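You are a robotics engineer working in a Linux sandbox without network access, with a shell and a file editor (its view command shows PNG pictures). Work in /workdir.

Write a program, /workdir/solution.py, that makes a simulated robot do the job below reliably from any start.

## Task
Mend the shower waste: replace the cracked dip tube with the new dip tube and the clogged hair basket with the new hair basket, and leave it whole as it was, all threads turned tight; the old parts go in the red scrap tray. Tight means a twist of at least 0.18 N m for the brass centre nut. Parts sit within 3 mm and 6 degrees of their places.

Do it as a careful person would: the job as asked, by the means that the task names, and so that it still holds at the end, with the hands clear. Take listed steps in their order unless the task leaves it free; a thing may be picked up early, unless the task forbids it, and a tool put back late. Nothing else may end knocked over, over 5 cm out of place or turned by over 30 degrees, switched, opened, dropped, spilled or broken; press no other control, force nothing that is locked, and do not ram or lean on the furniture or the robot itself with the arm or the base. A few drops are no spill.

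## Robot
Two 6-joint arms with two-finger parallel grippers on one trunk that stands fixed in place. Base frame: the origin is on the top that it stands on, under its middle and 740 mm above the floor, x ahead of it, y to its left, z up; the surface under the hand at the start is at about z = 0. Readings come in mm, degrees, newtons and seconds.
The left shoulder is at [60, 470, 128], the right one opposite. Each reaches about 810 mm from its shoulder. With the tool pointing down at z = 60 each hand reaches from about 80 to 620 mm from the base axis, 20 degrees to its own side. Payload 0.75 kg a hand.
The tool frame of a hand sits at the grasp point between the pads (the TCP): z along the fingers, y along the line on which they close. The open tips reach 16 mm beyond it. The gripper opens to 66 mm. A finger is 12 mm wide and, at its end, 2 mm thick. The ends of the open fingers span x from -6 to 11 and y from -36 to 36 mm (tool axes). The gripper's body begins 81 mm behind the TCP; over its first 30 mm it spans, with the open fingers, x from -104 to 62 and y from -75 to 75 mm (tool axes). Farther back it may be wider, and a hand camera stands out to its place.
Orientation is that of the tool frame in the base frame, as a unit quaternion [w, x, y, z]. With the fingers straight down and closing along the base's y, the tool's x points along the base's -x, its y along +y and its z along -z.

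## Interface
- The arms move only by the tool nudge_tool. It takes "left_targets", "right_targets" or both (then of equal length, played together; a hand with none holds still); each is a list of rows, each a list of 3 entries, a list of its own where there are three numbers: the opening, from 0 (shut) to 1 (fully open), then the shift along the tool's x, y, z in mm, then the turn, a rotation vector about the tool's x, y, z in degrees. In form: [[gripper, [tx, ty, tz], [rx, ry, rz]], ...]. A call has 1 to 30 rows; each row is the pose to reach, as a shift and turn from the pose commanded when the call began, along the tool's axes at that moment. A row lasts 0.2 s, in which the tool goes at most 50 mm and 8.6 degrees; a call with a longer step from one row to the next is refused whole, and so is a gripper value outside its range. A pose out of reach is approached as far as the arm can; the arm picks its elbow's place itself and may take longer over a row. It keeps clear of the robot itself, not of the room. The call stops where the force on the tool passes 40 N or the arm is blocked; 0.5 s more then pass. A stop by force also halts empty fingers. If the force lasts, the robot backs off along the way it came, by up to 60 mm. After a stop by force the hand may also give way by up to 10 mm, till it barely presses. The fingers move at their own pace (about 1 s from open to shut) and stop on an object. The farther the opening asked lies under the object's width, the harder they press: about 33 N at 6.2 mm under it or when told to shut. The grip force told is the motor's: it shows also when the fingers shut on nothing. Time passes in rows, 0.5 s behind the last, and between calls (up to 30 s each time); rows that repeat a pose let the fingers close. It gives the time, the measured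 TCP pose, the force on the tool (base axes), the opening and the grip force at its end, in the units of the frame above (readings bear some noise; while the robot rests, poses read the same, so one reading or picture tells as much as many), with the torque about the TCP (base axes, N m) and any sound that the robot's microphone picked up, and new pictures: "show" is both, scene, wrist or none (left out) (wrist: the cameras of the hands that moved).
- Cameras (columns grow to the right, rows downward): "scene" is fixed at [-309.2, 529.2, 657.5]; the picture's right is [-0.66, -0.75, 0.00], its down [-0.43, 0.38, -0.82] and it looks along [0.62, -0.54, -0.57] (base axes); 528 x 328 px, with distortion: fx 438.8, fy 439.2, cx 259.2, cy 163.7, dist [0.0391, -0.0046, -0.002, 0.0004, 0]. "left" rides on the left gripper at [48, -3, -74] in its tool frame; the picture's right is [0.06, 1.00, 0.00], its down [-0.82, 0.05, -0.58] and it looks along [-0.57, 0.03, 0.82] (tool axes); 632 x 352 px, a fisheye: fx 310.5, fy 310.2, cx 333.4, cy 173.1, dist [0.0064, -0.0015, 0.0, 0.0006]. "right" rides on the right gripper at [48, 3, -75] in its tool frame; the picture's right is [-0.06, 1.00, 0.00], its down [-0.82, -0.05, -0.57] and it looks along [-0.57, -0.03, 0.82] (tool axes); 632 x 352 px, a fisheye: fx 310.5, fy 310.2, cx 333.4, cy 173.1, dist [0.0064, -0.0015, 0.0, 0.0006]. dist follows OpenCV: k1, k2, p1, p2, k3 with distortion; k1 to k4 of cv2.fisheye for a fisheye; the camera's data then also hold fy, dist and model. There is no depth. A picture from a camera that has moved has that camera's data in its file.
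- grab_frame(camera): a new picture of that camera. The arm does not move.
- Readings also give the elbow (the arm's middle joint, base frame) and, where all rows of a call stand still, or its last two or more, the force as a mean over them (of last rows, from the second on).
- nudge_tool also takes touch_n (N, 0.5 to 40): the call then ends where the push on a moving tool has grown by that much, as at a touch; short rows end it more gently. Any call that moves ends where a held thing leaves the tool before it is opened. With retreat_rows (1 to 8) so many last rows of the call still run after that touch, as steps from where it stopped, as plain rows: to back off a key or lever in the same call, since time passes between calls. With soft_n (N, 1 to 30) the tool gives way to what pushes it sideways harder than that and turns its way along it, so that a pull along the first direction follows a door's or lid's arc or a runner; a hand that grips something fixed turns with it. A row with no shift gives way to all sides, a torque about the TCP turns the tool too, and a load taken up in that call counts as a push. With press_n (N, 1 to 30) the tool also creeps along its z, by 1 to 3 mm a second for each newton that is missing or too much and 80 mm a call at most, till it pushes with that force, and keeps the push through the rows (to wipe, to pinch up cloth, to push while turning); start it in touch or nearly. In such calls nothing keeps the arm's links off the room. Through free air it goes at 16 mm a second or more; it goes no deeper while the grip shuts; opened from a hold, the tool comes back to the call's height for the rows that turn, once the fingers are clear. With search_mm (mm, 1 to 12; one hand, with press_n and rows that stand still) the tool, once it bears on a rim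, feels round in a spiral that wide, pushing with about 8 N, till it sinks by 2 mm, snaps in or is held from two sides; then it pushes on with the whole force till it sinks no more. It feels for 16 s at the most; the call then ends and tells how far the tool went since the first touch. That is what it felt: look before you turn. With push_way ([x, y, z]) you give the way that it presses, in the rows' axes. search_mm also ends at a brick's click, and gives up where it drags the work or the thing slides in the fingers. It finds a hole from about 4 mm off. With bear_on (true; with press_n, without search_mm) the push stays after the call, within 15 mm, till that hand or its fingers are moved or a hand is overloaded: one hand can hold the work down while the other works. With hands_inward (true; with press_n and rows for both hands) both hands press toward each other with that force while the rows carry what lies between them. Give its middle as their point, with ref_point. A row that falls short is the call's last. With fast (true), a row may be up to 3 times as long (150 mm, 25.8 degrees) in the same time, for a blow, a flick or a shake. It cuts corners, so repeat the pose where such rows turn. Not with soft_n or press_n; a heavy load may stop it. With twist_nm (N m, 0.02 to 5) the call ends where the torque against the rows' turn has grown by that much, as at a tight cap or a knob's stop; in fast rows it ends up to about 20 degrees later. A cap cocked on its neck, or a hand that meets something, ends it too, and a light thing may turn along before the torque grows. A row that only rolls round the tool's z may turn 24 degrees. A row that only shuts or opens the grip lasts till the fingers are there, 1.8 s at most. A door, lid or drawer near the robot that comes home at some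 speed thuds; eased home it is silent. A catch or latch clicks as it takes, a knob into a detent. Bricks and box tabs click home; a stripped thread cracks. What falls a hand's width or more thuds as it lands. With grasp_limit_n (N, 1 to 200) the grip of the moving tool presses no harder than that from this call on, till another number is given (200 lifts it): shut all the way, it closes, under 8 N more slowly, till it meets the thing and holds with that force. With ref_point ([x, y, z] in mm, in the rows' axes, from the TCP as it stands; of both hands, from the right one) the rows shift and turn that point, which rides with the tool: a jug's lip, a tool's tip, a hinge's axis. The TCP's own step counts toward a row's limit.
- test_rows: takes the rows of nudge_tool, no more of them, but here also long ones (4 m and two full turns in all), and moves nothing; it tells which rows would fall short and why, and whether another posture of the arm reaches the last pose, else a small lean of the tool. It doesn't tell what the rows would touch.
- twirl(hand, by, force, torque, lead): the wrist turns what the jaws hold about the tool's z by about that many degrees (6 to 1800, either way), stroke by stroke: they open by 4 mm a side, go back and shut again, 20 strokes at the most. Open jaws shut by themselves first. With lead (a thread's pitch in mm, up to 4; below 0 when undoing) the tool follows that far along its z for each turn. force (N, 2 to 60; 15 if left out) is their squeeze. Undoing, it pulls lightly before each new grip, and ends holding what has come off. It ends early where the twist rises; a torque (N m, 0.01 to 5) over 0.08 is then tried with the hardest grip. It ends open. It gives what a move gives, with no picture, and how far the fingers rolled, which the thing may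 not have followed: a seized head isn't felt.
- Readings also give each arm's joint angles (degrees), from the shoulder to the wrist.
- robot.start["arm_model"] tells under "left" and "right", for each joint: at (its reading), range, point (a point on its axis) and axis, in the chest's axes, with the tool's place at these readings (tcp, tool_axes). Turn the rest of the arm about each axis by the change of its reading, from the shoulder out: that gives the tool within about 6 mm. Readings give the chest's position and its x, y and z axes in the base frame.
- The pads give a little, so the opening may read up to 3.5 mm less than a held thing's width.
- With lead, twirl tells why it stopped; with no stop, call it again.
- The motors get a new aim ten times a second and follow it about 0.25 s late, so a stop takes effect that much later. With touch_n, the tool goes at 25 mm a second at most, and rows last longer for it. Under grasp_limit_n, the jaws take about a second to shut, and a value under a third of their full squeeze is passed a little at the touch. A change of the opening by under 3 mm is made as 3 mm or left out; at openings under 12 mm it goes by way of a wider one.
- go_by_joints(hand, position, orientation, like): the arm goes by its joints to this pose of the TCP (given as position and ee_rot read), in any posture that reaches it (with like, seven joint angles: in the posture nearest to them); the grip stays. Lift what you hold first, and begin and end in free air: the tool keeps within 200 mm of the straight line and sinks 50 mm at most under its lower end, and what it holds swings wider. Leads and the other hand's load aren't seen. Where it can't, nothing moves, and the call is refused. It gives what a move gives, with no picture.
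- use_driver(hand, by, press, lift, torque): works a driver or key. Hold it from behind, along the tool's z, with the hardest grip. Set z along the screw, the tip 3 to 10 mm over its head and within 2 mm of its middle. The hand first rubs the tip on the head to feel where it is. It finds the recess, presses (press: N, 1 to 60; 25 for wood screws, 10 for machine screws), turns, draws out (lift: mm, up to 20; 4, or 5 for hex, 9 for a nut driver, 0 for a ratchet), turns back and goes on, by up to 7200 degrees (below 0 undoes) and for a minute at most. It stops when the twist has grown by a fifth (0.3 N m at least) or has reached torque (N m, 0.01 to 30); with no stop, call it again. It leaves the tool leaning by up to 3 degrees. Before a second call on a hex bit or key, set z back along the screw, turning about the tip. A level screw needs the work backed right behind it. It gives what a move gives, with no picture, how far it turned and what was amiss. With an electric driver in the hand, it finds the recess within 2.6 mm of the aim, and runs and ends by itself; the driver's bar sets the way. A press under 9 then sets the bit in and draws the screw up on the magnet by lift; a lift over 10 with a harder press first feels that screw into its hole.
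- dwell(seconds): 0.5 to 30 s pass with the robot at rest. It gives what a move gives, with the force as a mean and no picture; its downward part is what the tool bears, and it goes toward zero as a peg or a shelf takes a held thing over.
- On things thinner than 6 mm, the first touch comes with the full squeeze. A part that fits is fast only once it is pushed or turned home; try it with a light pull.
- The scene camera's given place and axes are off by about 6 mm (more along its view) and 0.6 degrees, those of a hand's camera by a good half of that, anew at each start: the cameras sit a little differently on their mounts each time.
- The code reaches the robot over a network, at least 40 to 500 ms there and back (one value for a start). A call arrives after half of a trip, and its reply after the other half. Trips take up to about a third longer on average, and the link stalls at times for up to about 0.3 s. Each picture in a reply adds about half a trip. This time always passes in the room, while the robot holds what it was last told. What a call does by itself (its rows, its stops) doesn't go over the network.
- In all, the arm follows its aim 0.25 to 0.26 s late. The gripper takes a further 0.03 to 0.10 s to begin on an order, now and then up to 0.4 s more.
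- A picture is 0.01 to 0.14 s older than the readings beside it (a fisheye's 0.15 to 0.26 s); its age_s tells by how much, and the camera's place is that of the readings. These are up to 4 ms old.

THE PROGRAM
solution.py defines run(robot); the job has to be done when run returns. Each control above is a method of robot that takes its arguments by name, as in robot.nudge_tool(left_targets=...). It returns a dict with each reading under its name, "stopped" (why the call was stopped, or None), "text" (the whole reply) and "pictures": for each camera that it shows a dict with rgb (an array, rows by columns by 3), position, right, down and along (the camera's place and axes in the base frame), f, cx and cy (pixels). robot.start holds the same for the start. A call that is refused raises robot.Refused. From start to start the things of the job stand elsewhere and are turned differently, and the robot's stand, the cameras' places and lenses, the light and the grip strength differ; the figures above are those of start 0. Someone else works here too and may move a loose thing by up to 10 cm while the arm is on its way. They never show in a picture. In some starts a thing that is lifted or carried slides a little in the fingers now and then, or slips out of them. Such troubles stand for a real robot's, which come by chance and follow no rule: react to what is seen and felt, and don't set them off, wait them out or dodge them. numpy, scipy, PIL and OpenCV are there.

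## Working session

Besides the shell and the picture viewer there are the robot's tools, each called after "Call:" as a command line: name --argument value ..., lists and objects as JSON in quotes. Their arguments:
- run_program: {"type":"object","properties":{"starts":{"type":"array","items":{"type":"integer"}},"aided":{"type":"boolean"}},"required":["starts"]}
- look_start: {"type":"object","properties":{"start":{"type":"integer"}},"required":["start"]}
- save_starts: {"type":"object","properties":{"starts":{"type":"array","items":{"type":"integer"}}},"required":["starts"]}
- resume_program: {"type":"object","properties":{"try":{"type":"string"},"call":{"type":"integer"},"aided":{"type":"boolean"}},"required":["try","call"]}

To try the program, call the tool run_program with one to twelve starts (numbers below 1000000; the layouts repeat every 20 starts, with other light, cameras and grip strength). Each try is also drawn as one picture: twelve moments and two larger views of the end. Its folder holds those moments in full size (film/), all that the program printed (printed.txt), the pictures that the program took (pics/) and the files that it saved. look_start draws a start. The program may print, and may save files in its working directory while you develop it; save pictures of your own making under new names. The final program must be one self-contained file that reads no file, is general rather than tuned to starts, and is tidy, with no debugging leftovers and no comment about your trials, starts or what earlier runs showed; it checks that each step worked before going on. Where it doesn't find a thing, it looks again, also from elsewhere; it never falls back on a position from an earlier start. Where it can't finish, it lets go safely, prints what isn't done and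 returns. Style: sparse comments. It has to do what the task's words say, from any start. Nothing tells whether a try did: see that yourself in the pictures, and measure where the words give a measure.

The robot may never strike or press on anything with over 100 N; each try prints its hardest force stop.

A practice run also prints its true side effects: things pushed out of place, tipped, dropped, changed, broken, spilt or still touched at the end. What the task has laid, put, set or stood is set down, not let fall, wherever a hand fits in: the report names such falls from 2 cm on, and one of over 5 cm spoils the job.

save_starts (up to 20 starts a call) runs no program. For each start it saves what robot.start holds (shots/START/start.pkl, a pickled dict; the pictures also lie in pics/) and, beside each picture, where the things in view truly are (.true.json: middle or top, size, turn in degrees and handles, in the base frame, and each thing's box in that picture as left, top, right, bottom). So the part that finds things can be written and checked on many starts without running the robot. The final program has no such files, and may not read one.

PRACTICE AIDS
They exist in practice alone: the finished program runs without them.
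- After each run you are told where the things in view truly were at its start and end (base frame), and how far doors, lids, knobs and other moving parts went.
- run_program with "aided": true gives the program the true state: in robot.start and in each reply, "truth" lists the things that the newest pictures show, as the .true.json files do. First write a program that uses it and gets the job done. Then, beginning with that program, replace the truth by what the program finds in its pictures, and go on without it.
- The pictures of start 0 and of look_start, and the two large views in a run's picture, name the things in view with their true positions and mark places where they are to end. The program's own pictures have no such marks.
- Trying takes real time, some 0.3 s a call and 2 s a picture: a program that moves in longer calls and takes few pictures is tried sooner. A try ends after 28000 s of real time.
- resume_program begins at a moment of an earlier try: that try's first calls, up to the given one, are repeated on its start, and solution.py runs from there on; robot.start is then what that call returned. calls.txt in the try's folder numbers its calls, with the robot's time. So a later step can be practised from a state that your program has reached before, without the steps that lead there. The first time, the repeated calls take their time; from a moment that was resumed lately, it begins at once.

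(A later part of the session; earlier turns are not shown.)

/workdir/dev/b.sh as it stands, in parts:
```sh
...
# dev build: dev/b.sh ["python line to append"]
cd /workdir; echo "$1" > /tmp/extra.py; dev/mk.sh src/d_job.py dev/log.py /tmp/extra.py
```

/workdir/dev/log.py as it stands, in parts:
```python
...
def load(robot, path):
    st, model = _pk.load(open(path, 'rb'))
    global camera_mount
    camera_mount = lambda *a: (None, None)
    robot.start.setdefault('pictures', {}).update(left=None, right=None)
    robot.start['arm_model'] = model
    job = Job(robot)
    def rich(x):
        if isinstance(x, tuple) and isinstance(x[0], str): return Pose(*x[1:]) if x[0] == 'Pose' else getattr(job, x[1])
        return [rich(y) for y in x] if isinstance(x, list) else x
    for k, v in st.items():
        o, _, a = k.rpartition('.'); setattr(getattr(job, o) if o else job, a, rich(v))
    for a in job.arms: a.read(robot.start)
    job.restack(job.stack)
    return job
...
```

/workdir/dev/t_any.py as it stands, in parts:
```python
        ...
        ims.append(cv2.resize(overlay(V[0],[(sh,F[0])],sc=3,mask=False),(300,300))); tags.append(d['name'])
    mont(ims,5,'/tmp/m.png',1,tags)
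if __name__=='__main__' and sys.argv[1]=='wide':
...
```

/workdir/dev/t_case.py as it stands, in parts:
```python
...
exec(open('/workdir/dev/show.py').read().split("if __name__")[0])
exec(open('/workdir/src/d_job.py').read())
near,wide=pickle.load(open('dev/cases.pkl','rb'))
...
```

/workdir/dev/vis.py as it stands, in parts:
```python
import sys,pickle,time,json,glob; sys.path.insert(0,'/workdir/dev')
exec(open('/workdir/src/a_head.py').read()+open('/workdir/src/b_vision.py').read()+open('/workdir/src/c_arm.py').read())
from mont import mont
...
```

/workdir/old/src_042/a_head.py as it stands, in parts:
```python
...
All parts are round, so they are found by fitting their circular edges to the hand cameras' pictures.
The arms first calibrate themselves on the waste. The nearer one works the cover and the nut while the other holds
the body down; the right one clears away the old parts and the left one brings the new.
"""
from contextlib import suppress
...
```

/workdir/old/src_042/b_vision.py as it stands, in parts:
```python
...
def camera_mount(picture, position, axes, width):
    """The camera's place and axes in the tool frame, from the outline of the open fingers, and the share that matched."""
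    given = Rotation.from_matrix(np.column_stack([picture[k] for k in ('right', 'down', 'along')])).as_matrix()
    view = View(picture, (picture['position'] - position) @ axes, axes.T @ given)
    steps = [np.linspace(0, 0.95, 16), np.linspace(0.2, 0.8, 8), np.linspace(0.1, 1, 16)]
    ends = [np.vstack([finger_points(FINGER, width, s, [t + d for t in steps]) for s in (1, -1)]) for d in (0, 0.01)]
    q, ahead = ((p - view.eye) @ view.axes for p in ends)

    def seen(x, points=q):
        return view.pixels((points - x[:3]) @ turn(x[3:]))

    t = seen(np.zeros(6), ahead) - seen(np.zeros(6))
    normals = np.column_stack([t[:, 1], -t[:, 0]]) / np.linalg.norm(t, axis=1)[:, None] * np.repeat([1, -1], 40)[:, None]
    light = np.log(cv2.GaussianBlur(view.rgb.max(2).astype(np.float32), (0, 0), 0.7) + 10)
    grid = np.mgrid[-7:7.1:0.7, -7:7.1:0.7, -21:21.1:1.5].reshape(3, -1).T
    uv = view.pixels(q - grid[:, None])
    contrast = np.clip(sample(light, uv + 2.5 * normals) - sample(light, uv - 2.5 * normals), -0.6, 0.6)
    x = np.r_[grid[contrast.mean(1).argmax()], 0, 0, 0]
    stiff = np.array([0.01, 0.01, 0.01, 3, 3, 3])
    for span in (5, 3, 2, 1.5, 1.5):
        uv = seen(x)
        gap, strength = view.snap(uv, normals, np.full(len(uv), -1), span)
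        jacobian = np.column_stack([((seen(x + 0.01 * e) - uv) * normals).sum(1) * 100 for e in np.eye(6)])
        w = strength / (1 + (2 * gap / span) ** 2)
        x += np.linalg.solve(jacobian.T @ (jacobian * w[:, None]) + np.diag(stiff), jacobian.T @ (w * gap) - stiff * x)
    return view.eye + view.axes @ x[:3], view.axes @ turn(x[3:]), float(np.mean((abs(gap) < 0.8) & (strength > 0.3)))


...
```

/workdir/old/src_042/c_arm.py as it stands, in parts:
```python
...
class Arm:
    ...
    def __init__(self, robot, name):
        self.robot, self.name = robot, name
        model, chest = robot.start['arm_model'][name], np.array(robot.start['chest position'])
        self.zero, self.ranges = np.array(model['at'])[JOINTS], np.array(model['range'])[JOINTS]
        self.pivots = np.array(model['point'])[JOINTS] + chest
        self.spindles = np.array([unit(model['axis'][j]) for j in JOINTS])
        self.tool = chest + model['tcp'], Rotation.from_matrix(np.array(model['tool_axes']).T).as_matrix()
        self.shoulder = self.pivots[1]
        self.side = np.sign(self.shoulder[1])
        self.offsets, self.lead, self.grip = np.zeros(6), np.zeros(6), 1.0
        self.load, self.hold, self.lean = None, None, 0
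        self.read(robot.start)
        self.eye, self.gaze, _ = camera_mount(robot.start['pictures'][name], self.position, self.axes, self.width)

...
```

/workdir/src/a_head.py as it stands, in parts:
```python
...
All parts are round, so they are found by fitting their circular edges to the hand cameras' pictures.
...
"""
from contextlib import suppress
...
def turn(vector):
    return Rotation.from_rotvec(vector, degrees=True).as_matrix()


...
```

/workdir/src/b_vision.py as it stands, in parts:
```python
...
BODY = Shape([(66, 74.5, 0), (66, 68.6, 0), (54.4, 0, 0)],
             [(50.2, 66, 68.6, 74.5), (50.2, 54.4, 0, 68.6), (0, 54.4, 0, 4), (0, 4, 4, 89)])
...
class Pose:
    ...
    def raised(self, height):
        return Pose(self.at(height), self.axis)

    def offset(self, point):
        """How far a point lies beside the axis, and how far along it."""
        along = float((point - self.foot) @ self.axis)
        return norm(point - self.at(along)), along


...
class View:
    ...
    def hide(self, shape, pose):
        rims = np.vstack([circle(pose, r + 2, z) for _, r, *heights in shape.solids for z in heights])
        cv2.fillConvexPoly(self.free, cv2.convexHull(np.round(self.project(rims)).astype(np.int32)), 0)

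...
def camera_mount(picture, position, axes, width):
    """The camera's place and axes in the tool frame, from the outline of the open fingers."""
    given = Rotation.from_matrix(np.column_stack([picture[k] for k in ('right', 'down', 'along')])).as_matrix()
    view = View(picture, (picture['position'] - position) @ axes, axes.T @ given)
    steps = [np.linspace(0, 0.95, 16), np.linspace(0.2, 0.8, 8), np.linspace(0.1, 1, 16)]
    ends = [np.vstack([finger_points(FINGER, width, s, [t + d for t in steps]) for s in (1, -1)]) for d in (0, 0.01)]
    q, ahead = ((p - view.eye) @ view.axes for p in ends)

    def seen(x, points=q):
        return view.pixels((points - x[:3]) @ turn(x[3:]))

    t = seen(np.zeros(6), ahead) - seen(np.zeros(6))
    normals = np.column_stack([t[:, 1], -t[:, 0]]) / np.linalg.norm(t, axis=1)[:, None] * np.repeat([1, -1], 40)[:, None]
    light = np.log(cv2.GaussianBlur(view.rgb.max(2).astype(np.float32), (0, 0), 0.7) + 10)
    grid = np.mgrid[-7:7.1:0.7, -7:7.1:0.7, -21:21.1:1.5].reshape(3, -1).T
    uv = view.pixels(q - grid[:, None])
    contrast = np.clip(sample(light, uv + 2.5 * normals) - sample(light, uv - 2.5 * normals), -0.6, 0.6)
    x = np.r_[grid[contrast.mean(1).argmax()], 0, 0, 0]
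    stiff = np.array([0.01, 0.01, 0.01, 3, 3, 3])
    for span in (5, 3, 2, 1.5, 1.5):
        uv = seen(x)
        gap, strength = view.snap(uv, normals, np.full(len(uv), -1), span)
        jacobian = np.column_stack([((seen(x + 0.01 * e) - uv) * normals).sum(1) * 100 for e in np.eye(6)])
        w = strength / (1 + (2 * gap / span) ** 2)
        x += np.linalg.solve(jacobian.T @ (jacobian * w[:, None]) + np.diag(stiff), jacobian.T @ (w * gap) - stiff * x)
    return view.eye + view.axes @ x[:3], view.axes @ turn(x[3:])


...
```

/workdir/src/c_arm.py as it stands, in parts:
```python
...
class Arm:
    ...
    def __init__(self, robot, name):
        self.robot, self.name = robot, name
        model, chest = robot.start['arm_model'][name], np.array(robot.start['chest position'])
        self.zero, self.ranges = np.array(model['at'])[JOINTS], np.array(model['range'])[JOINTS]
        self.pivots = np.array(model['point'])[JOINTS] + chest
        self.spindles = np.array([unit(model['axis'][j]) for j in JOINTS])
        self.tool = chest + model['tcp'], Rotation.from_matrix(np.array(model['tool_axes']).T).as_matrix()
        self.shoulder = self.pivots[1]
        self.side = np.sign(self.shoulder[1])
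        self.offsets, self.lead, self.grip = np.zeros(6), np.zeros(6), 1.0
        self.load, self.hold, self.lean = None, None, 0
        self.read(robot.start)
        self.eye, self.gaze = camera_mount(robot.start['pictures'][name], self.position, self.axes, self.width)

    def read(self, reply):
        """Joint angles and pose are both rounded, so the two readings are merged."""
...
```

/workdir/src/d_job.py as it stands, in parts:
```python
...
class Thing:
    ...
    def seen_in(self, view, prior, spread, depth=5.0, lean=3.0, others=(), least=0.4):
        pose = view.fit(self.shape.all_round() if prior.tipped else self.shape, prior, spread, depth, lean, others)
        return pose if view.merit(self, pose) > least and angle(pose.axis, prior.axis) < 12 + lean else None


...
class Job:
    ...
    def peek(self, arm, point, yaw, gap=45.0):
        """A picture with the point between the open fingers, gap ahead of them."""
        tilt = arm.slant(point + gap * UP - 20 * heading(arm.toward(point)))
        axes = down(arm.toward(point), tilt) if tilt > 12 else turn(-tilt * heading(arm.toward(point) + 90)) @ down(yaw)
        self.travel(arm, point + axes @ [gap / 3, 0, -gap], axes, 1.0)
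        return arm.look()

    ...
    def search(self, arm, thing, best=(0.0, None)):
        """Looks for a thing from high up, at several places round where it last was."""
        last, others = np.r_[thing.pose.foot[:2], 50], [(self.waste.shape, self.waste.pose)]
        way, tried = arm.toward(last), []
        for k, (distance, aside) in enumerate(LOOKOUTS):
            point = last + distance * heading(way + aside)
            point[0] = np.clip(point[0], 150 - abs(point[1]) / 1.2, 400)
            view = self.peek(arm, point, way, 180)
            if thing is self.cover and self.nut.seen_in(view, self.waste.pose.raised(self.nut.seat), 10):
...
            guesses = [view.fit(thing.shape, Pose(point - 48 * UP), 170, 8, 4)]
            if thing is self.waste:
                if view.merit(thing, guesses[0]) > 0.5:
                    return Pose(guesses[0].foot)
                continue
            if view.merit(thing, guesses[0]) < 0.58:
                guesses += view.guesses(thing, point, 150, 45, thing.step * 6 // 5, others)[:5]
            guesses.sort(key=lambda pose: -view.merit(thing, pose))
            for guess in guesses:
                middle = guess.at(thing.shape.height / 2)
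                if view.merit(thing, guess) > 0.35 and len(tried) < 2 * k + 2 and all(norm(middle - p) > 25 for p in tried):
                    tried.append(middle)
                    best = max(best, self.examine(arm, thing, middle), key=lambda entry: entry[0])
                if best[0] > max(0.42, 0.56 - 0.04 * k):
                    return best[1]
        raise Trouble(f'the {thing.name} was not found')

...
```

```bash
cd /workdir; python3 - <<'E'
p='src/d_job.py'; s=open(p).read()
def rep(a,b,n=1):
    global s
    assert s.count(a)==n,(a,s.count(a))
    s=s.replace(a,b)
rep('''            if thing is self.cover and self.nut.seen_in(view, self.waste.pose.raised(self.nut.seat), 10):
                guesses = [guess for guess in guesses if self.waste.pose.offset(guess.foot)[0] > 20]
            if not guesses or view.merit''','''            if view.merit''')
rep('''            view = self.peek(arm, point, way, 180)
''','''            view = self.peek(arm, point, way, 180)
            if thing is self.cover and self.nut.seen_in(view, self.waste.pose.raised(self.nut.seat), 10):
                view.hide(BODY, self.waste.pose)  # the open waste looks much like the cover
''')
open(p,'w').write(s)
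p='src/b_vision.py'; s=open(p).read()
rep("from the outline of the open fingers, and the share that matched.","from the outline of the open fingers.")
rep("view.axes @ turn(x[3:]), float(np.mean((abs(gap) < 0.8) & (strength > 0.3)))","view.axes @ turn(x[3:])")
open(p,'w').write(s)
p='src/c_arm.py'; s=open(p).read()
rep("self.eye, self.gaze, _ = camera_mount","self.eye, self.gaze = camera_mount")
open(p,'w').write(s)
p='dev/log.py'; s=open(p).read()
rep("(None, None, 1)","(None, None)")
open(p,'w').write(s)
p='src/a_head.py'; s=open(p).read()
rep('''The arms first calibrate themselves on the waste. The nearer one works the cover and the nut while the other holds
the body down; the right one clears away the old parts and the left one brings the new.
''','''The arms first calibrate themselves on the waste. The nearer one works the cover and the nut, and the other holds
the body down while the cover is pulled off. The right one clears away the old parts and the left one brings the new.
''')
open(p,'w').write(s)
E
cat > dev/final.sh <<'E'
#!/bin/bash
# clean build without the marked debug lines
cd /workdir; cat src/a_head.py src/b_vision.py src/c_arm.py src/d_job.py | grep -v '#D$' > solution.py; python3 -m py_compile solution.py
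E
chmod +x dev/final.sh; dev/final.sh; grep -n "print\|DEBUG\|TRUE\|tr(" solution.py; python3 -m pyflakes solution.py 2>&1 | head; awk 'length>130' solution.py | wc -l; awk '{print length}' solution.py | sort -n | tail -5; wc -l solution.py; tail -c 300 solution.py
```

```text
1361:                reason = str(retry)
1366:            print(f'Again: {reason}.')
1390:        print(f'Stopped, as {trouble}. Not done: {", ".join(name for name, _ in steps)}.')
python3.13: No module named pyflakes
3
128
129
131
131
132
1391 solution.py
robot):
    job = Job(robot)
    steps = job.steps()
    try:
        while steps:
            job.attempt(steps[0][1])
            steps.pop(0)
    except (Trouble, robot.Refused) as trouble:
        print(f'Stopped, as {trouble}. Not done: {", ".join(name for name, _ in steps)}.')
    job.leave()
```

Call:
run_program --starts '[100,101,102,103,104,105,106,107,108,109,110,111]'

```text
start 100: the program ran to its end; ended at 948 s after 484 calls; force stops 0; side effects: none; picture: runs/043_start100/film.png
truly, at the start (base frame, mm): shower waste body middle [285.0, -32.0, 45.0], turned -95.0 degrees; new dip tube middle [269.0, 302.0, 28.0], turned -171.0 degrees; new hair basket middle [263.0, 166.0, 19.0], turned -88.0 degrees; chrome waste cover middle [275.0, -31.0, 90.0], turned -95.0 degrees; red scrap tray top [252.0, -283.0, 4.0], turned -108.0 degrees; waste spares tray middle [275.0, 235.0, 19.0], turned -90.0 degrees; red scrap tray middle [252.0, -283.0, 14.0], turned -108.0 degrees; shower waste leaflet middle [533.0, -52.0, 133.0], turned -90.0 degrees
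truly, at the end (base frame, mm): shower waste body middle [282.0, -38.0, 45.0], turned -94.0 degrees; new dip tube middle [271.0, -37.0, 42.0], turned 159.0 degrees; new hair basket middle [271.0, -37.0, 60.0], turned -101.0 degrees; brass centre nut middle [271.0, -37.0, 82.0], turned -102.0 degrees; chrome waste cover middle [271.0, -37.0, 90.0], turned -96.0 degrees; cracked dip tube middle [294.0, -290.0, 28.0], turned -121.0 degrees; clogged hair basket middle [207.0, -264.0, 19.0], turned -105.0 degrees; red scrap tray top [252.0, -283.0, 4.0], turned -108.0 degrees; red scrap tray middle [252.0, -283.0, 14.0], turned -108.0 degrees; waste spares tray middle [275.0, 235.0, 19.0], turned -90.0 degrees; thread tape reel middle [412.0, 557.0, 23.0], turned -90.0 degrees; thread tape reel middle [410.0, 560.0, 8.0], turned -90.0 degrees; tap grease tub middle [430.0, -560.0, 20.0], turned -110.0 degrees

start 101: the program ran to its end; ended at 712 s after 399 calls; force stops 0; side effects: none; picture: runs/043_start101/film.png
truly, at the start (base frame, mm): shower waste body middle [204.0, -27.0, 45.0], turned -76.0 degrees; new dip tube middle [316.0, 295.0, 28.0], turned 53.0 degrees; new hair basket middle [199.0, 262.0, 19.0], turned -167.0 degrees; chrome waste cover middle [194.0, -29.0, 90.0], turned -76.0 degrees; red scrap tray top [285.0, -242.0, 4.0], turned -91.0 degrees; waste spares tray middle [275.0, 235.0, 19.0], turned -90.0 degrees; red scrap tray middle [285.0, -242.0, 14.0], turned -91.0 degrees; shower waste leaflet middle [527.0, -18.0, 133.0], turned -88.0 degrees
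truly, at the end (base frame, mm): shower waste body middle [204.0, -27.0, 45.0], turned -75.0 degrees; new dip tube middle [194.0, -29.0, 42.0], turned 10.0 degrees; new hair basket middle [194.0, -29.0, 60.0], turned 173.0 degrees; brass centre nut middle [194.0, -29.0, 82.0], turned -104.0 degrees; chrome waste cover middle [194.0, -29.0, 90.0], turned -77.0 degrees; cracked dip tube middle [339.0, -239.0, 28.0], turned -108.0 degrees; clogged hair basket middle [234.0, -243.0, 19.0], turned -96.0 degrees; red scrap tray top [285.0, -242.0, 4.0], turned -91.0 degrees; waste spares tray middle [275.0, 235.0, 19.0], turned -90.0 degrees; red scrap tray middle [285.0, -242.0, 14.0], turned -91.0 degrees; thread tape reel middle [412.0, 557.0, 23.0], turned -90.0 degrees; thread tape reel middle [410.0, 560.0, 8.0], turned -90.0 degrees; tap grease tub middle [430.0, -560.0, 20.0], turned -110.0 degrees

start 102: the program ran to its end; ended at 791 s after 424 calls; force stops 0; side effects: none; picture: runs/043_start102/film.png
truly, at the start (base frame, mm): shower waste body middle [354.0, -116.0, 45.0], turned -70.0 degrees; new dip tube middle [362.0, 187.0, 29.0], turned -21.0 degrees; new hair basket middle [250.0, 154.0, 19.0], turned -1.0 degrees; chrome waste cover middle [344.0, -120.0, 90.0], turned -70.0 degrees; cracked dip tube middle [344.0, -120.0, 42.0], turned -70.0 degrees; clogged hair basket middle [344.0, -120.0, 60.0], turned -70.0 degrees; red scrap tray top [288.0, -349.0, 4.0], turned -87.0 degrees; red scrap tray middle [288.0, -349.0, 14.0], turned -87.0 degrees; waste spares tray middle [302.0, 144.0, 19.0], turned -88.0 degrees; shower waste leaflet middle [570.0, -100.0, 133.0], turned -90.0 degrees
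truly, at the end (base frame, mm): shower waste body middle [356.0, -115.0, 45.0], turned -71.0 degrees; new dip tube middle [347.0, -118.0, 42.0], turned -43.0 degrees; new hair basket middle [347.0, -118.0, 60.0], turned -7.0 degrees; brass centre nut middle [347.0, -118.0, 82.0], turned -72.0 degrees; chrome waste cover middle [347.0, -118.0, 90.0], turned -71.0 degrees; cracked dip tube middle [337.0, -335.0, 28.0], turned -101.0 degrees; clogged hair basket middle [245.0, -343.0, 19.0], turned -89.0 degrees; red scrap tray top [288.0, -349.0, 4.0], turned -87.0 degrees; red scrap tray middle [288.0, -349.0, 14.0], turned -87.0 degrees; waste spares tray middle [302.0, 144.0, 19.0], turned -88.0 degrees; thread tape reel middle [462.0, 457.0, 23.0], turned -90.0 degrees; thread tape reel middle [460.0, 460.0, 8.0], turned -90.0 degrees

start 103: the program ran to its end; ended at 741 s after 421 calls; force stops 0; side effects: none; picture: runs/043_start103/film.png
truly, at the start (base frame, mm): shower waste body middle [335.0, 52.0, 45.0], turned -131.0 degrees; new dip tube middle [387.0, 342.0, 29.0], turned 111.0 degrees; new hair basket middle [250.0, 266.0, 21.0], turned -90.0 degrees; chrome waste cover middle [327.0, 59.0, 90.0], turned -131.0 degrees; red scrap tray top [283.0, -230.0, 4.0], turned -113.0 degrees; waste spares tray middle [320.0, 306.0, 19.0], turned -90.0 degrees; red scrap tray middle [283.0, -230.0, 14.0], turned -113.0 degrees; shower waste leaflet middle [576.0, 117.0, 133.0], turned -91.0 degrees
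truly, at the end (base frame, mm): shower waste body middle [337.0, 49.0, 45.0], turned -131.0 degrees; new dip tube middle [331.0, 56.0, 42.0], turned 74.0 degrees; new hair basket middle [330.0, 56.0, 60.0], turned -102.0 degrees; chrome waste cover middle [330.0, 56.0, 90.0], turned -130.0 degrees; cracked dip tube middle [332.0, -250.0, 28.0], turned -154.0 degrees; clogged hair basket middle [243.0, -203.0, 19.0], turned -139.0 degrees; red scrap tray top [283.0, -230.0, 4.0], turned -113.0 degrees; red scrap tray middle [283.0, -230.0, 14.0], turned -113.0 degrees; waste spares tray middle [319.0, 306.0, 19.0], turned -90.0 degrees; tap grease tub middle [480.0, -510.0, 20.0], turned -110.0 degrees

start 104: the program ran to its end; ended at 876 s after 419 calls; force stops 0; side effects: none; picture: runs/043_start104/film.png
truly, at the start (base frame, mm): shower waste body middle [349.0, -59.0, 45.0], turned -76.0 degrees; new dip tube middle [347.0, 194.0, 30.0], turned -93.0 degrees; new hair basket middle [257.0, 218.0, 20.0], turned 9.0 degrees; chrome waste cover middle [339.0, -62.0, 90.0], turned -76.0 degrees; red scrap tray top [275.0, -305.0, 4.0], turned -76.0 degrees; red scrap tray middle [275.0, -305.0, 14.0], turned -76.0 degrees; waste spares tray middle [303.0, 216.0, 19.0], turned -93.0 degrees; shower waste leaflet middle [579.0, -43.0, 133.0], turned -88.0 degrees
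truly, at the end (base frame, mm): shower waste body middle [351.0, -57.0, 45.0], turned -75.0 degrees; new dip tube middle [341.0, -60.0, 42.0], turned -110.0 degrees; new hair basket middle [340.0, -60.0, 60.0], turned -3.0 degrees; brass centre nut middle [341.0, -60.0, 82.0], turned -89.0 degrees; chrome waste cover middle [341.0, -60.0, 90.0], turned -73.0 degrees; cracked dip tube middle [325.0, -278.0, 28.0], turned -100.0 degrees; clogged hair basket middle [232.0, -307.0, 19.0], turned -80.0 degrees; red scrap tray top [275.0, -305.0, 4.0], turned -76.0 degrees; red scrap tray middle [275.0, -305.0, 14.0], turned -76.0 degrees; waste spares tray middle [303.0, 216.0, 19.0], turned -93.0 degrees; thread tape reel middle [462.0, 507.0, 23.0], turned -90.0 degrees; thread tape reel middle [460.0, 510.0, 8.0], turned -90.0 degrees

start 105: the program ran to its end; ended at 848 s after 439 calls; force stops 0; side effects: none; picture: runs/043_start105/film.png
truly, at the start (base frame, mm): shower waste body middle [158.0, -14.0, 45.0], turned -94.0 degrees; new dip tube middle [266.0, 227.0, 30.0], turned -90.0 degrees; new hair basket middle [151.0, 206.0, 21.0], turned -90.0 degrees; chrome waste cover middle [148.0, -13.0, 90.0], turned -94.0 degrees; red scrap tray top [183.0, -255.0, 4.0], turned -99.0 degrees; shower waste leaflet middle [483.0, 43.0, 133.0], turned -90.0 degrees; waste spares tray middle [221.0, 247.0, 19.0], turned -90.0 degrees; red scrap tray middle [183.0, -255.0, 14.0], turned -99.0 degrees
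truly, at the end (base frame, mm): shower waste body middle [158.0, -21.0, 45.0], turned -96.0 degrees; new dip tube middle [147.0, -20.0, 42.0], turned -125.0 degrees; new hair basket middle [148.0, -19.0, 60.0], turned -101.0 degrees; brass centre nut middle [147.0, -20.0, 82.0], turned -125.0 degrees; chrome waste cover middle [147.0, -20.0, 90.0], turned -94.0 degrees; cracked dip tube middle [228.0, -216.0, 28.0], turned -118.0 degrees; clogged hair basket middle [140.0, -238.0, 19.0], turned -98.0 degrees; red scrap tray top [183.0, -255.0, 4.0], turned -99.0 degrees; red scrap tray middle [183.0, -255.0, 14.0], turned -99.0 degrees; waste spares tray middle [220.0, 247.0, 19.0], turned -90.0 degrees; tap grease tub middle [380.0, -560.0, 20.0], turned -110.0 degrees

start 106: the program ran to its end; ended at 749 s after 441 calls; force stops 0; side effects: none; picture: runs/043_start106/film.png
truly, at the start (base frame, mm): shower waste body middle [328.0, 40.0, 45.0], turned -62.0 degrees; new dip tube middle [370.0, 265.0, 30.0], turned -90.0 degrees; new hair basket middle [255.0, 245.0, 21.0], turned -90.0 degrees; chrome waste cover middle [319.0, 35.0, 90.0], turned -62.0 degrees; red scrap tray top [252.0, -227.0, 4.0], turned -66.0 degrees; waste spares tray middle [325.0, 285.0, 19.0], turned -90.0 degrees; red scrap tray middle [252.0, -227.0, 14.0], turned -66.0 degrees; shower waste leaflet middle [587.0, 44.0, 133.0], turned -90.0 degrees
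truly, at the end (base frame, mm): shower waste body middle [327.0, 41.0, 45.0], turned -62.0 degrees; new dip tube middle [318.0, 36.0, 42.0], turned -117.0 degrees; new hair basket middle [317.0, 36.0, 60.0], turned -103.0 degrees; chrome waste cover middle [318.0, 36.0, 90.0], turned -62.0 degrees; cracked dip tube middle [291.0, -194.0, 28.0], turned -79.0 degrees; clogged hair basket middle [207.0, -237.0, 19.0], turned -80.0 degrees; red scrap tray top [252.0, -227.0, 4.0], turned -66.0 degrees; red scrap tray middle [252.0, -227.0, 14.0], turned -66.0 degrees; waste spares tray middle [325.0, 285.0, 19.0], turned -90.0 degrees; tap grease tub middle [480.0, -510.0, 20.0], turned -110.0 degrees

start 107: the program ran to its end; ended at 727 s after 425 calls; force stops 0; side effects: none; picture: runs/043_start107/film.png
truly, at the start (base frame, mm): shower waste body middle [275.0, -14.0, 45.0], turned -49.0 degrees; new dip tube middle [317.0, 215.0, 30.0], turned -91.0 degrees; new hair basket middle [199.0, 250.0, 19.0], turned -39.0 degrees; chrome waste cover middle [268.0, -20.0, 90.0], turned -49.0 degrees; red scrap tray top [252.0, -265.0, 4.0], turned -92.0 degrees; waste spares tray middle [272.0, 235.0, 19.0], turned -91.0 degrees; red scrap tray middle [252.0, -265.0, 14.0], turned -92.0 degrees; shower waste leaflet middle [522.0, -66.0, 133.0], turned -89.0 degrees
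truly, at the end (base frame, mm): shower waste body middle [271.0, -20.0, 45.0], turned -47.0 degrees; new dip tube middle [264.0, -27.0, 42.0], turned -114.0 degrees; new hair basket middle [264.0, -27.0, 60.0], turned -50.0 degrees; brass centre nut middle [264.0, -27.0, 82.0], turned -83.0 degrees; chrome waste cover middle [264.0, -27.0, 90.0], turned -53.0 degrees; cracked dip tube middle [306.0, -255.0, 28.0], turned -69.0 degrees; clogged hair basket middle [200.0, -263.0, 19.0], turned -58.0 degrees; red scrap tray top [252.0, -265.0, 4.0], turned -92.0 degrees; red scrap tray middle [252.0, -265.0, 14.0], turned -92.0 degrees; waste spares tray middle [272.0, 235.0, 19.0], turned -91.0 degrees; thread tape reel middle [412.0, 557.0, 23.0], turned -90.0 degrees; thread tape reel middle [410.0, 560.0, 8.0], turned -90.0 degrees; tap grease tub middle [430.0, -560.0, 20.0], turned -110.0 degrees

start 108: the program ran to its end; ended at 891 s after 424 calls; force stops 0; side effects: none; picture: runs/043_start108/film.png
truly, at the start (base frame, mm): shower waste body middle [295.0, -52.0, 45.0], turned -59.0 degrees; new dip tube middle [256.0, 255.0, 28.0], turned 85.0 degrees; new hair basket middle [267.0, 127.0, 19.0], turned 37.0 degrees; chrome waste cover middle [286.0, -57.0, 90.0], turned -59.0 degrees; red scrap tray top [278.0, -327.0, 4.0], turned -68.0 degrees; waste spares tray middle [255.0, 191.0, 19.0], turned -82.0 degrees; shower waste leaflet middle [573.0, -72.0, 133.0], turned -88.0 degrees; red scrap tray middle [278.0, -327.0, 14.0], turned -68.0 degrees
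truly, at the end (base frame, mm): shower waste body middle [294.0, -52.0, 45.0], turned -55.0 degrees; new dip tube middle [286.0, -57.0, 42.0], turned 65.0 degrees; new hair basket middle [286.0, -58.0, 60.0], turned 58.0 degrees; brass centre nut middle [286.0, -57.0, 82.0], turned -82.0 degrees; chrome waste cover middle [286.0, -57.0, 90.0], turned -59.0 degrees; cracked dip tube middle [318.0, -297.0, 28.0], turned -84.0 degrees; clogged hair basket middle [239.0, -337.0, 19.0], turned -73.0 degrees; red scrap tray top [278.0, -327.0, 4.0], turned -68.0 degrees; red scrap tray middle [278.0, -327.0, 14.0], turned -68.0 degrees; waste spares tray middle [255.0, 191.0, 19.0], turned -82.0 degrees; thread tape reel middle [462.0, 507.0, 23.0], turned -90.0 degrees; thread tape reel middle [460.0, 510.0, 8.0], turned -90.0 degrees

start 109: the program ran to its end; ended at 715 s after 411 calls; force stops 0; side effects: none; picture: runs/043_start109/film.png
truly, at the start (base frame, mm): shower waste body middle [304.0, -12.0, 45.0], turned -91.0 degrees; new dip tube middle [371.0, 251.0, 28.0], turned 75.0 degrees; new hair basket middle [255.0, 145.0, 21.0], turned -90.0 degrees; chrome waste cover middle [294.0, -12.0, 90.0], turned -91.0 degrees; cracked dip tube middle [294.0, -12.0, 42.0], turned -91.0 degrees; red scrap tray top [307.0, -261.0, 4.0], turned -76.0 degrees; waste spares tray middle [325.0, 185.0, 19.0], turned -90.0 degrees; red scrap tray middle [307.0, -261.0, 14.0], turned -76.0 degrees; shower waste leaflet middle [575.0, -72.0, 133.0], turned -90.0 degrees; thread tape reel middle [462.0, 507.0, 23.0], turned -90.0 degrees; thread tape reel middle [460.0, 510.0, 8.0], turned -90.0 degrees
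truly, at the end (base frame, mm): shower waste body middle [304.0, -13.0, 45.0], turned -91.0 degrees; new dip tube middle [294.0, -13.0, 42.0], turned 45.0 degrees; new hair basket middle [293.0, -13.0, 60.0], turned -96.0 degrees; brass centre nut middle [294.0, -12.0, 82.0], turned -104.0 degrees; chrome waste cover middle [294.0, -12.0, 90.0], turned -92.0 degrees; cracked dip tube middle [357.0, -237.0, 28.0], turned -117.0 degrees; clogged hair basket middle [261.0, -267.0, 19.0], turned -110.0 degrees; red scrap tray top [307.0, -261.0, 4.0], turned -76.0 degrees; red scrap tray middle [307.0, -261.0, 14.0], turned -76.0 degrees; waste spares tray middle [325.0, 185.0, 19.0], turned -90.0 degrees

start 110: the program ran to its end; ended at 778 s after 416 calls; force stops 0; side effects: none; picture: runs/043_start110/film.png
truly, at the start (base frame, mm): shower waste body middle [222.0, -59.0, 45.0], turned -61.0 degrees; new dip tube middle [357.0, 193.0, 30.0], turned -86.0 degrees; new hair basket middle [255.0, 245.0, 19.0], turned -103.0 degrees; chrome waste cover middle [213.0, -64.0, 90.0], turned -61.0 degrees; cracked dip tube middle [213.0, -64.0, 42.0], turned -61.0 degrees; clogged hair basket middle [213.0, -64.0, 60.0], turned -61.0 degrees; red scrap tray top [323.0, -310.0, 4.0], turned -79.0 degrees; red scrap tray middle [323.0, -310.0, 14.0], turned -79.0 degrees; waste spares tray middle [311.0, 210.0, 19.0], turned -86.0 degrees; shower waste leaflet middle [578.0, -60.0, 133.0], turned -89.0 degrees
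truly, at the end (base frame, mm): shower waste body middle [225.0, -56.0, 45.0], turned -61.0 degrees; new dip tube middle [215.0, -60.0, 42.0], turned -117.0 degrees; new hair basket middle [216.0, -61.0, 60.0], turned -128.0 degrees; brass centre nut middle [216.0, -61.0, 82.0], turned -77.0 degrees; chrome waste cover middle [216.0, -61.0, 90.0], turned -60.0 degrees; cracked dip tube middle [373.0, -288.0, 28.0], turned -101.0 degrees; clogged hair basket middle [282.0, -311.0, 19.0], turned -96.0 degrees; red scrap tray top [323.0, -310.0, 4.0], turned -79.0 degrees; red scrap tray middle [323.0, -310.0, 14.0], turned -79.0 degrees; waste spares tray middle [311.0, 210.0, 19.0], turned -86.0 degrees; thread tape reel middle [462.0, 507.0, 23.0], turned -90.0 degrees; thread tape reel middle [460.0, 510.0, 8.0], turned -90.0 degrees

start 111: the program ran to its end; ended at 765 s after 415 calls; force stops 0; side effects: none; picture: runs/043_start111/film.png
truly, at the start (base frame, mm): shower waste body middle [252.0, -57.0, 45.0], turned -78.0 degrees; new dip tube middle [345.0, 211.0, 29.0], turned 2.0 degrees; new hair basket middle [281.0, 117.0, 19.0], turned 164.0 degrees; chrome waste cover middle [242.0, -59.0, 90.0], turned -78.0 degrees; red scrap tray top [311.0, -333.0, 4.0], turned -109.0 degrees; waste spares tray middle [291.0, 168.0, 19.0], turned -96.0 degrees; shower waste leaflet middle [570.0, 50.0, 133.0], turned -92.0 degrees; red scrap tray middle [311.0, -333.0, 14.0], turned -109.0 degrees
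truly, at the end (base frame, mm): shower waste body middle [257.0, -52.0, 45.0], turned -79.0 degrees; new dip tube middle [247.0, -54.0, 42.0], turned -28.0 degrees; new hair basket middle [248.0, -54.0, 60.0], turned 104.0 degrees; chrome waste cover middle [247.0, -54.0, 90.0], turned -79.0 degrees; cracked dip tube middle [364.0, -348.0, 28.0], turned -119.0 degrees; clogged hair basket middle [266.0, -317.0, 19.0], turned -106.0 degrees; red scrap tray top [311.0, -333.0, 4.0], turned -109.0 degrees; red scrap tray middle [311.0, -333.0, 14.0], turned -109.0 degrees; waste spares tray middle [291.0, 168.0, 19.0], turned -96.0 degrees; thread tape reel middle [462.0, 507.0, 23.0], turned -90.0 degrees
```

```bash
cd /workdir; cp solution.py old/final_043.py; cp -r src old/src_043; for d in runs/043_*; do echo "== $d: $(cat $d/printed.txt)"; done; ls runs/043_start103 runs/043_start103/film; ls runs/043_start103/pics | wc -l; tail -5 runs/043_start103/calls.txt
```

```text
== runs/043_start100: 
== runs/043_start101: 
== runs/043_start102: 
== runs/043_start103: 
== runs/043_start104: 
== runs/043_start105: 
== runs/043_start106: 
== runs/043_start107: 
== runs/043_start108: 
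== runs/043_start109: 
== runs/043_start110: 
== runs/043_start111: 
runs/043_start103:
calls.txt
film
film.png
pics
printed.txt
solution.py

runs/043_start103/film:
00_0s.png
01_30s.png
02_81s.png
03_109s.png
04_136s.png
05_176s.png
06_248s.png
07_305s.png
08_378s.png
09_470s.png
10_645s.png
11_741s.png
172
417 732.8 s nudge_tool
418 734.2 s nudge_tool
419 735.5 s nudge_tool
420 736.3 s nudge_tool
421 740.7 s nudge_tool
```

View /workdir/runs/043_start103/film.png

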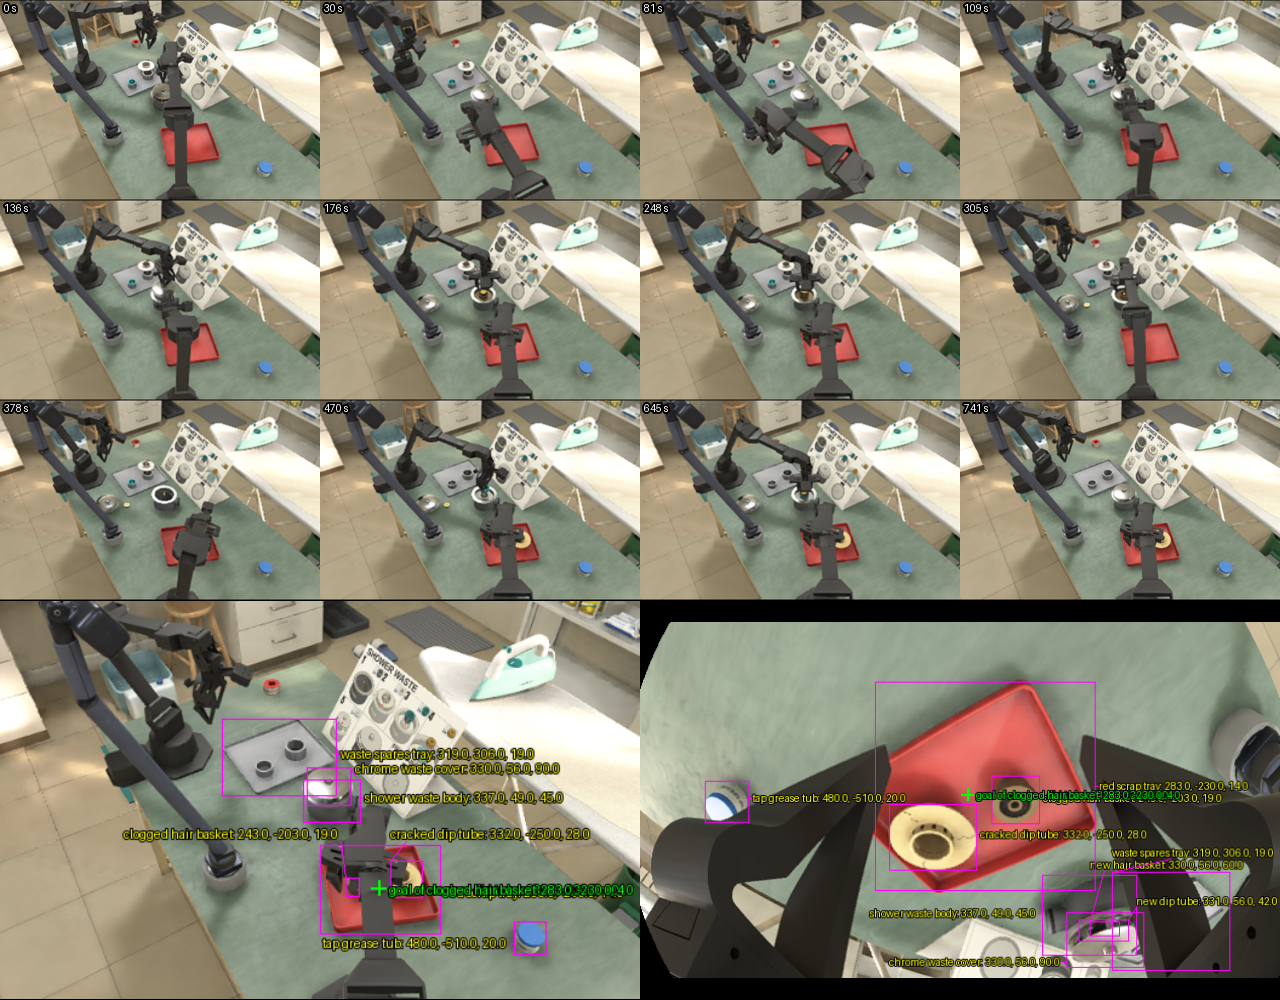

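```bash
cd /workdir; ls runs/043_start103/pics | tail -30 | tr '\n' ' '; cat > dev/lastpics.py <<'E'
# usage: lastpics.py prefix : the wrist picture of each try in which brass shows last and largest
import sys,glob,cv2,numpy as np
tiles=[]
for d in sorted(glob.glob(sys.argv[1]+'*')):
    fs=sorted(f for f in glob.glob(d+'/pics/*.png') if 'scene' not in f)
    def brass(f):
        im=cv2.imread(f); h=cv2.cvtColor(im,cv2.COLOR_BGR2HSV)[150:300,270:400]
        return ((h[...,0]>14)&(h[...,0]<30)&(h[...,1]>110)&(h[...,2]>90)).sum()
    c=[f for f in fs[-18:] if brass(f)>500]
    f=c[-1] if c else fs[-1]
    im=cv2.imread(f)[60:352,170:490].copy()
    cv2.putText(im,d[-8:]+' '+f.split('/')[-1][:3]+'/'+fs[-1].split('/')[-1][:3],(4,16),0,0.55,(0,255,255),1); tiles.append(im)
while len(tiles)%4: tiles.append(0*tiles[0])
cv2.imwrite('/tmp/m.png',np.vstack([np.hstack(tiles[i:i+4]) for i in range(0,len(tiles),4)]))
E
python3 dev/lastpics.py runs/043_
```

```text
370_left.json 370_left.png 377_left.json 377_left.png 388_left.json 388_left.png 394_left.json 394_left.png 400_left.json 400_left.png 407_left.json 407_left.png 413_left.json 413_left.png 419_left.json 419_left.png 436_left.json 436_left.png 439_left.json 439_left.png 444_left.json 444_left.png 450_left.json 450_left.png 454_left.json 454_left.png 458_left.json 458_left.png 468_left.json 468_left.png 
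```

View /tmp/m.png

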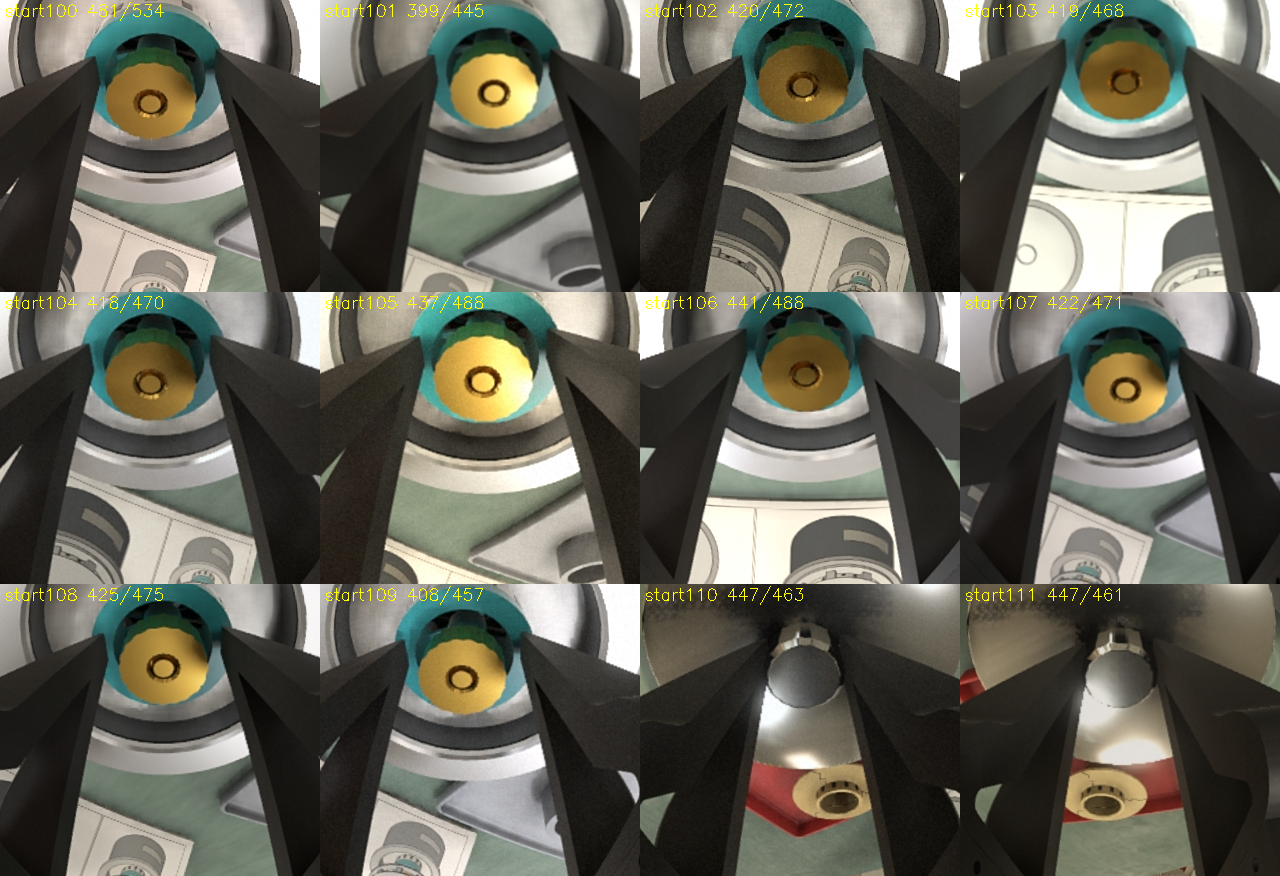

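```bash
cd /workdir; for d in runs/040_* runs/038_*; do echo "== $d: $(cat $d/printed.txt | tr '\n' '|' | cut -c1-300)"; done; ls runs/043_start111/pics/*.png | tail -12 | tr '\n' ' '; python3 - <<'E'
import cv2,glob,numpy as np
rows=[]
for s in (110,111):
    fs=sorted(glob.glob(f'/workdir/runs/043_start{s}/pics/*.png'))
    rows.append(np.hstack([cv2.imread(f)[60:352,170:490] for f in (fs[-10],fs[-9],fs[-8],fs[-1])]))
cv2.imwrite('/tmp/m.png',np.vstack(rows))
E
```

```text
== runs/040_start19: 
== runs/040_start22: 
== runs/040_start26: 
== runs/040_start28: t465 Again: the new tube got away.|t550 Again: the new tube did not go in.|
== runs/038_start1: 
== runs/038_start11: 
== runs/038_start12: t508 Again: the nut got away.|
== runs/038_start13: 
== runs/038_start14: t313 Stopped, as the nut was not found. Not done: undo the nut, scrap the clogged basket, scrap the cracked tube, fit the new tube, fit the new basket, tighten the nut, put on the cover.|
== runs/038_start15: t454 Again: the new tube got away.|
== runs/038_start16: 
== runs/038_start17: t339 Stopped, as there is no room for the nut. Not done: undo the nut, scrap the clogged basket, scrap the cracked tube, fit the new tube, fit the new basket, tighten the nut, put on the cover.|
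== runs/038_start18: t491 Again: the new basket got away.|t562 Again: the nut got away.|
== runs/038_start6: 
== runs/038_start7: 
== runs/038_start8: 
runs/043_start111/pics/385_right.png runs/043_start111/pics/392_right.png runs/043_start111/pics/398_right.png runs/043_start111/pics/404_right.png runs/043_start111/pics/411_right.png runs/043_start111/pics/432_right.png runs/043_start111/pics/435_right.png runs/043_start111/pics/441_right.png runs/043_start111/pics/447_right.png runs/043_start111/pics/450_right.png runs/043_start111/pics/453_right.png runs/043_start111/pics/461_right.png 
```

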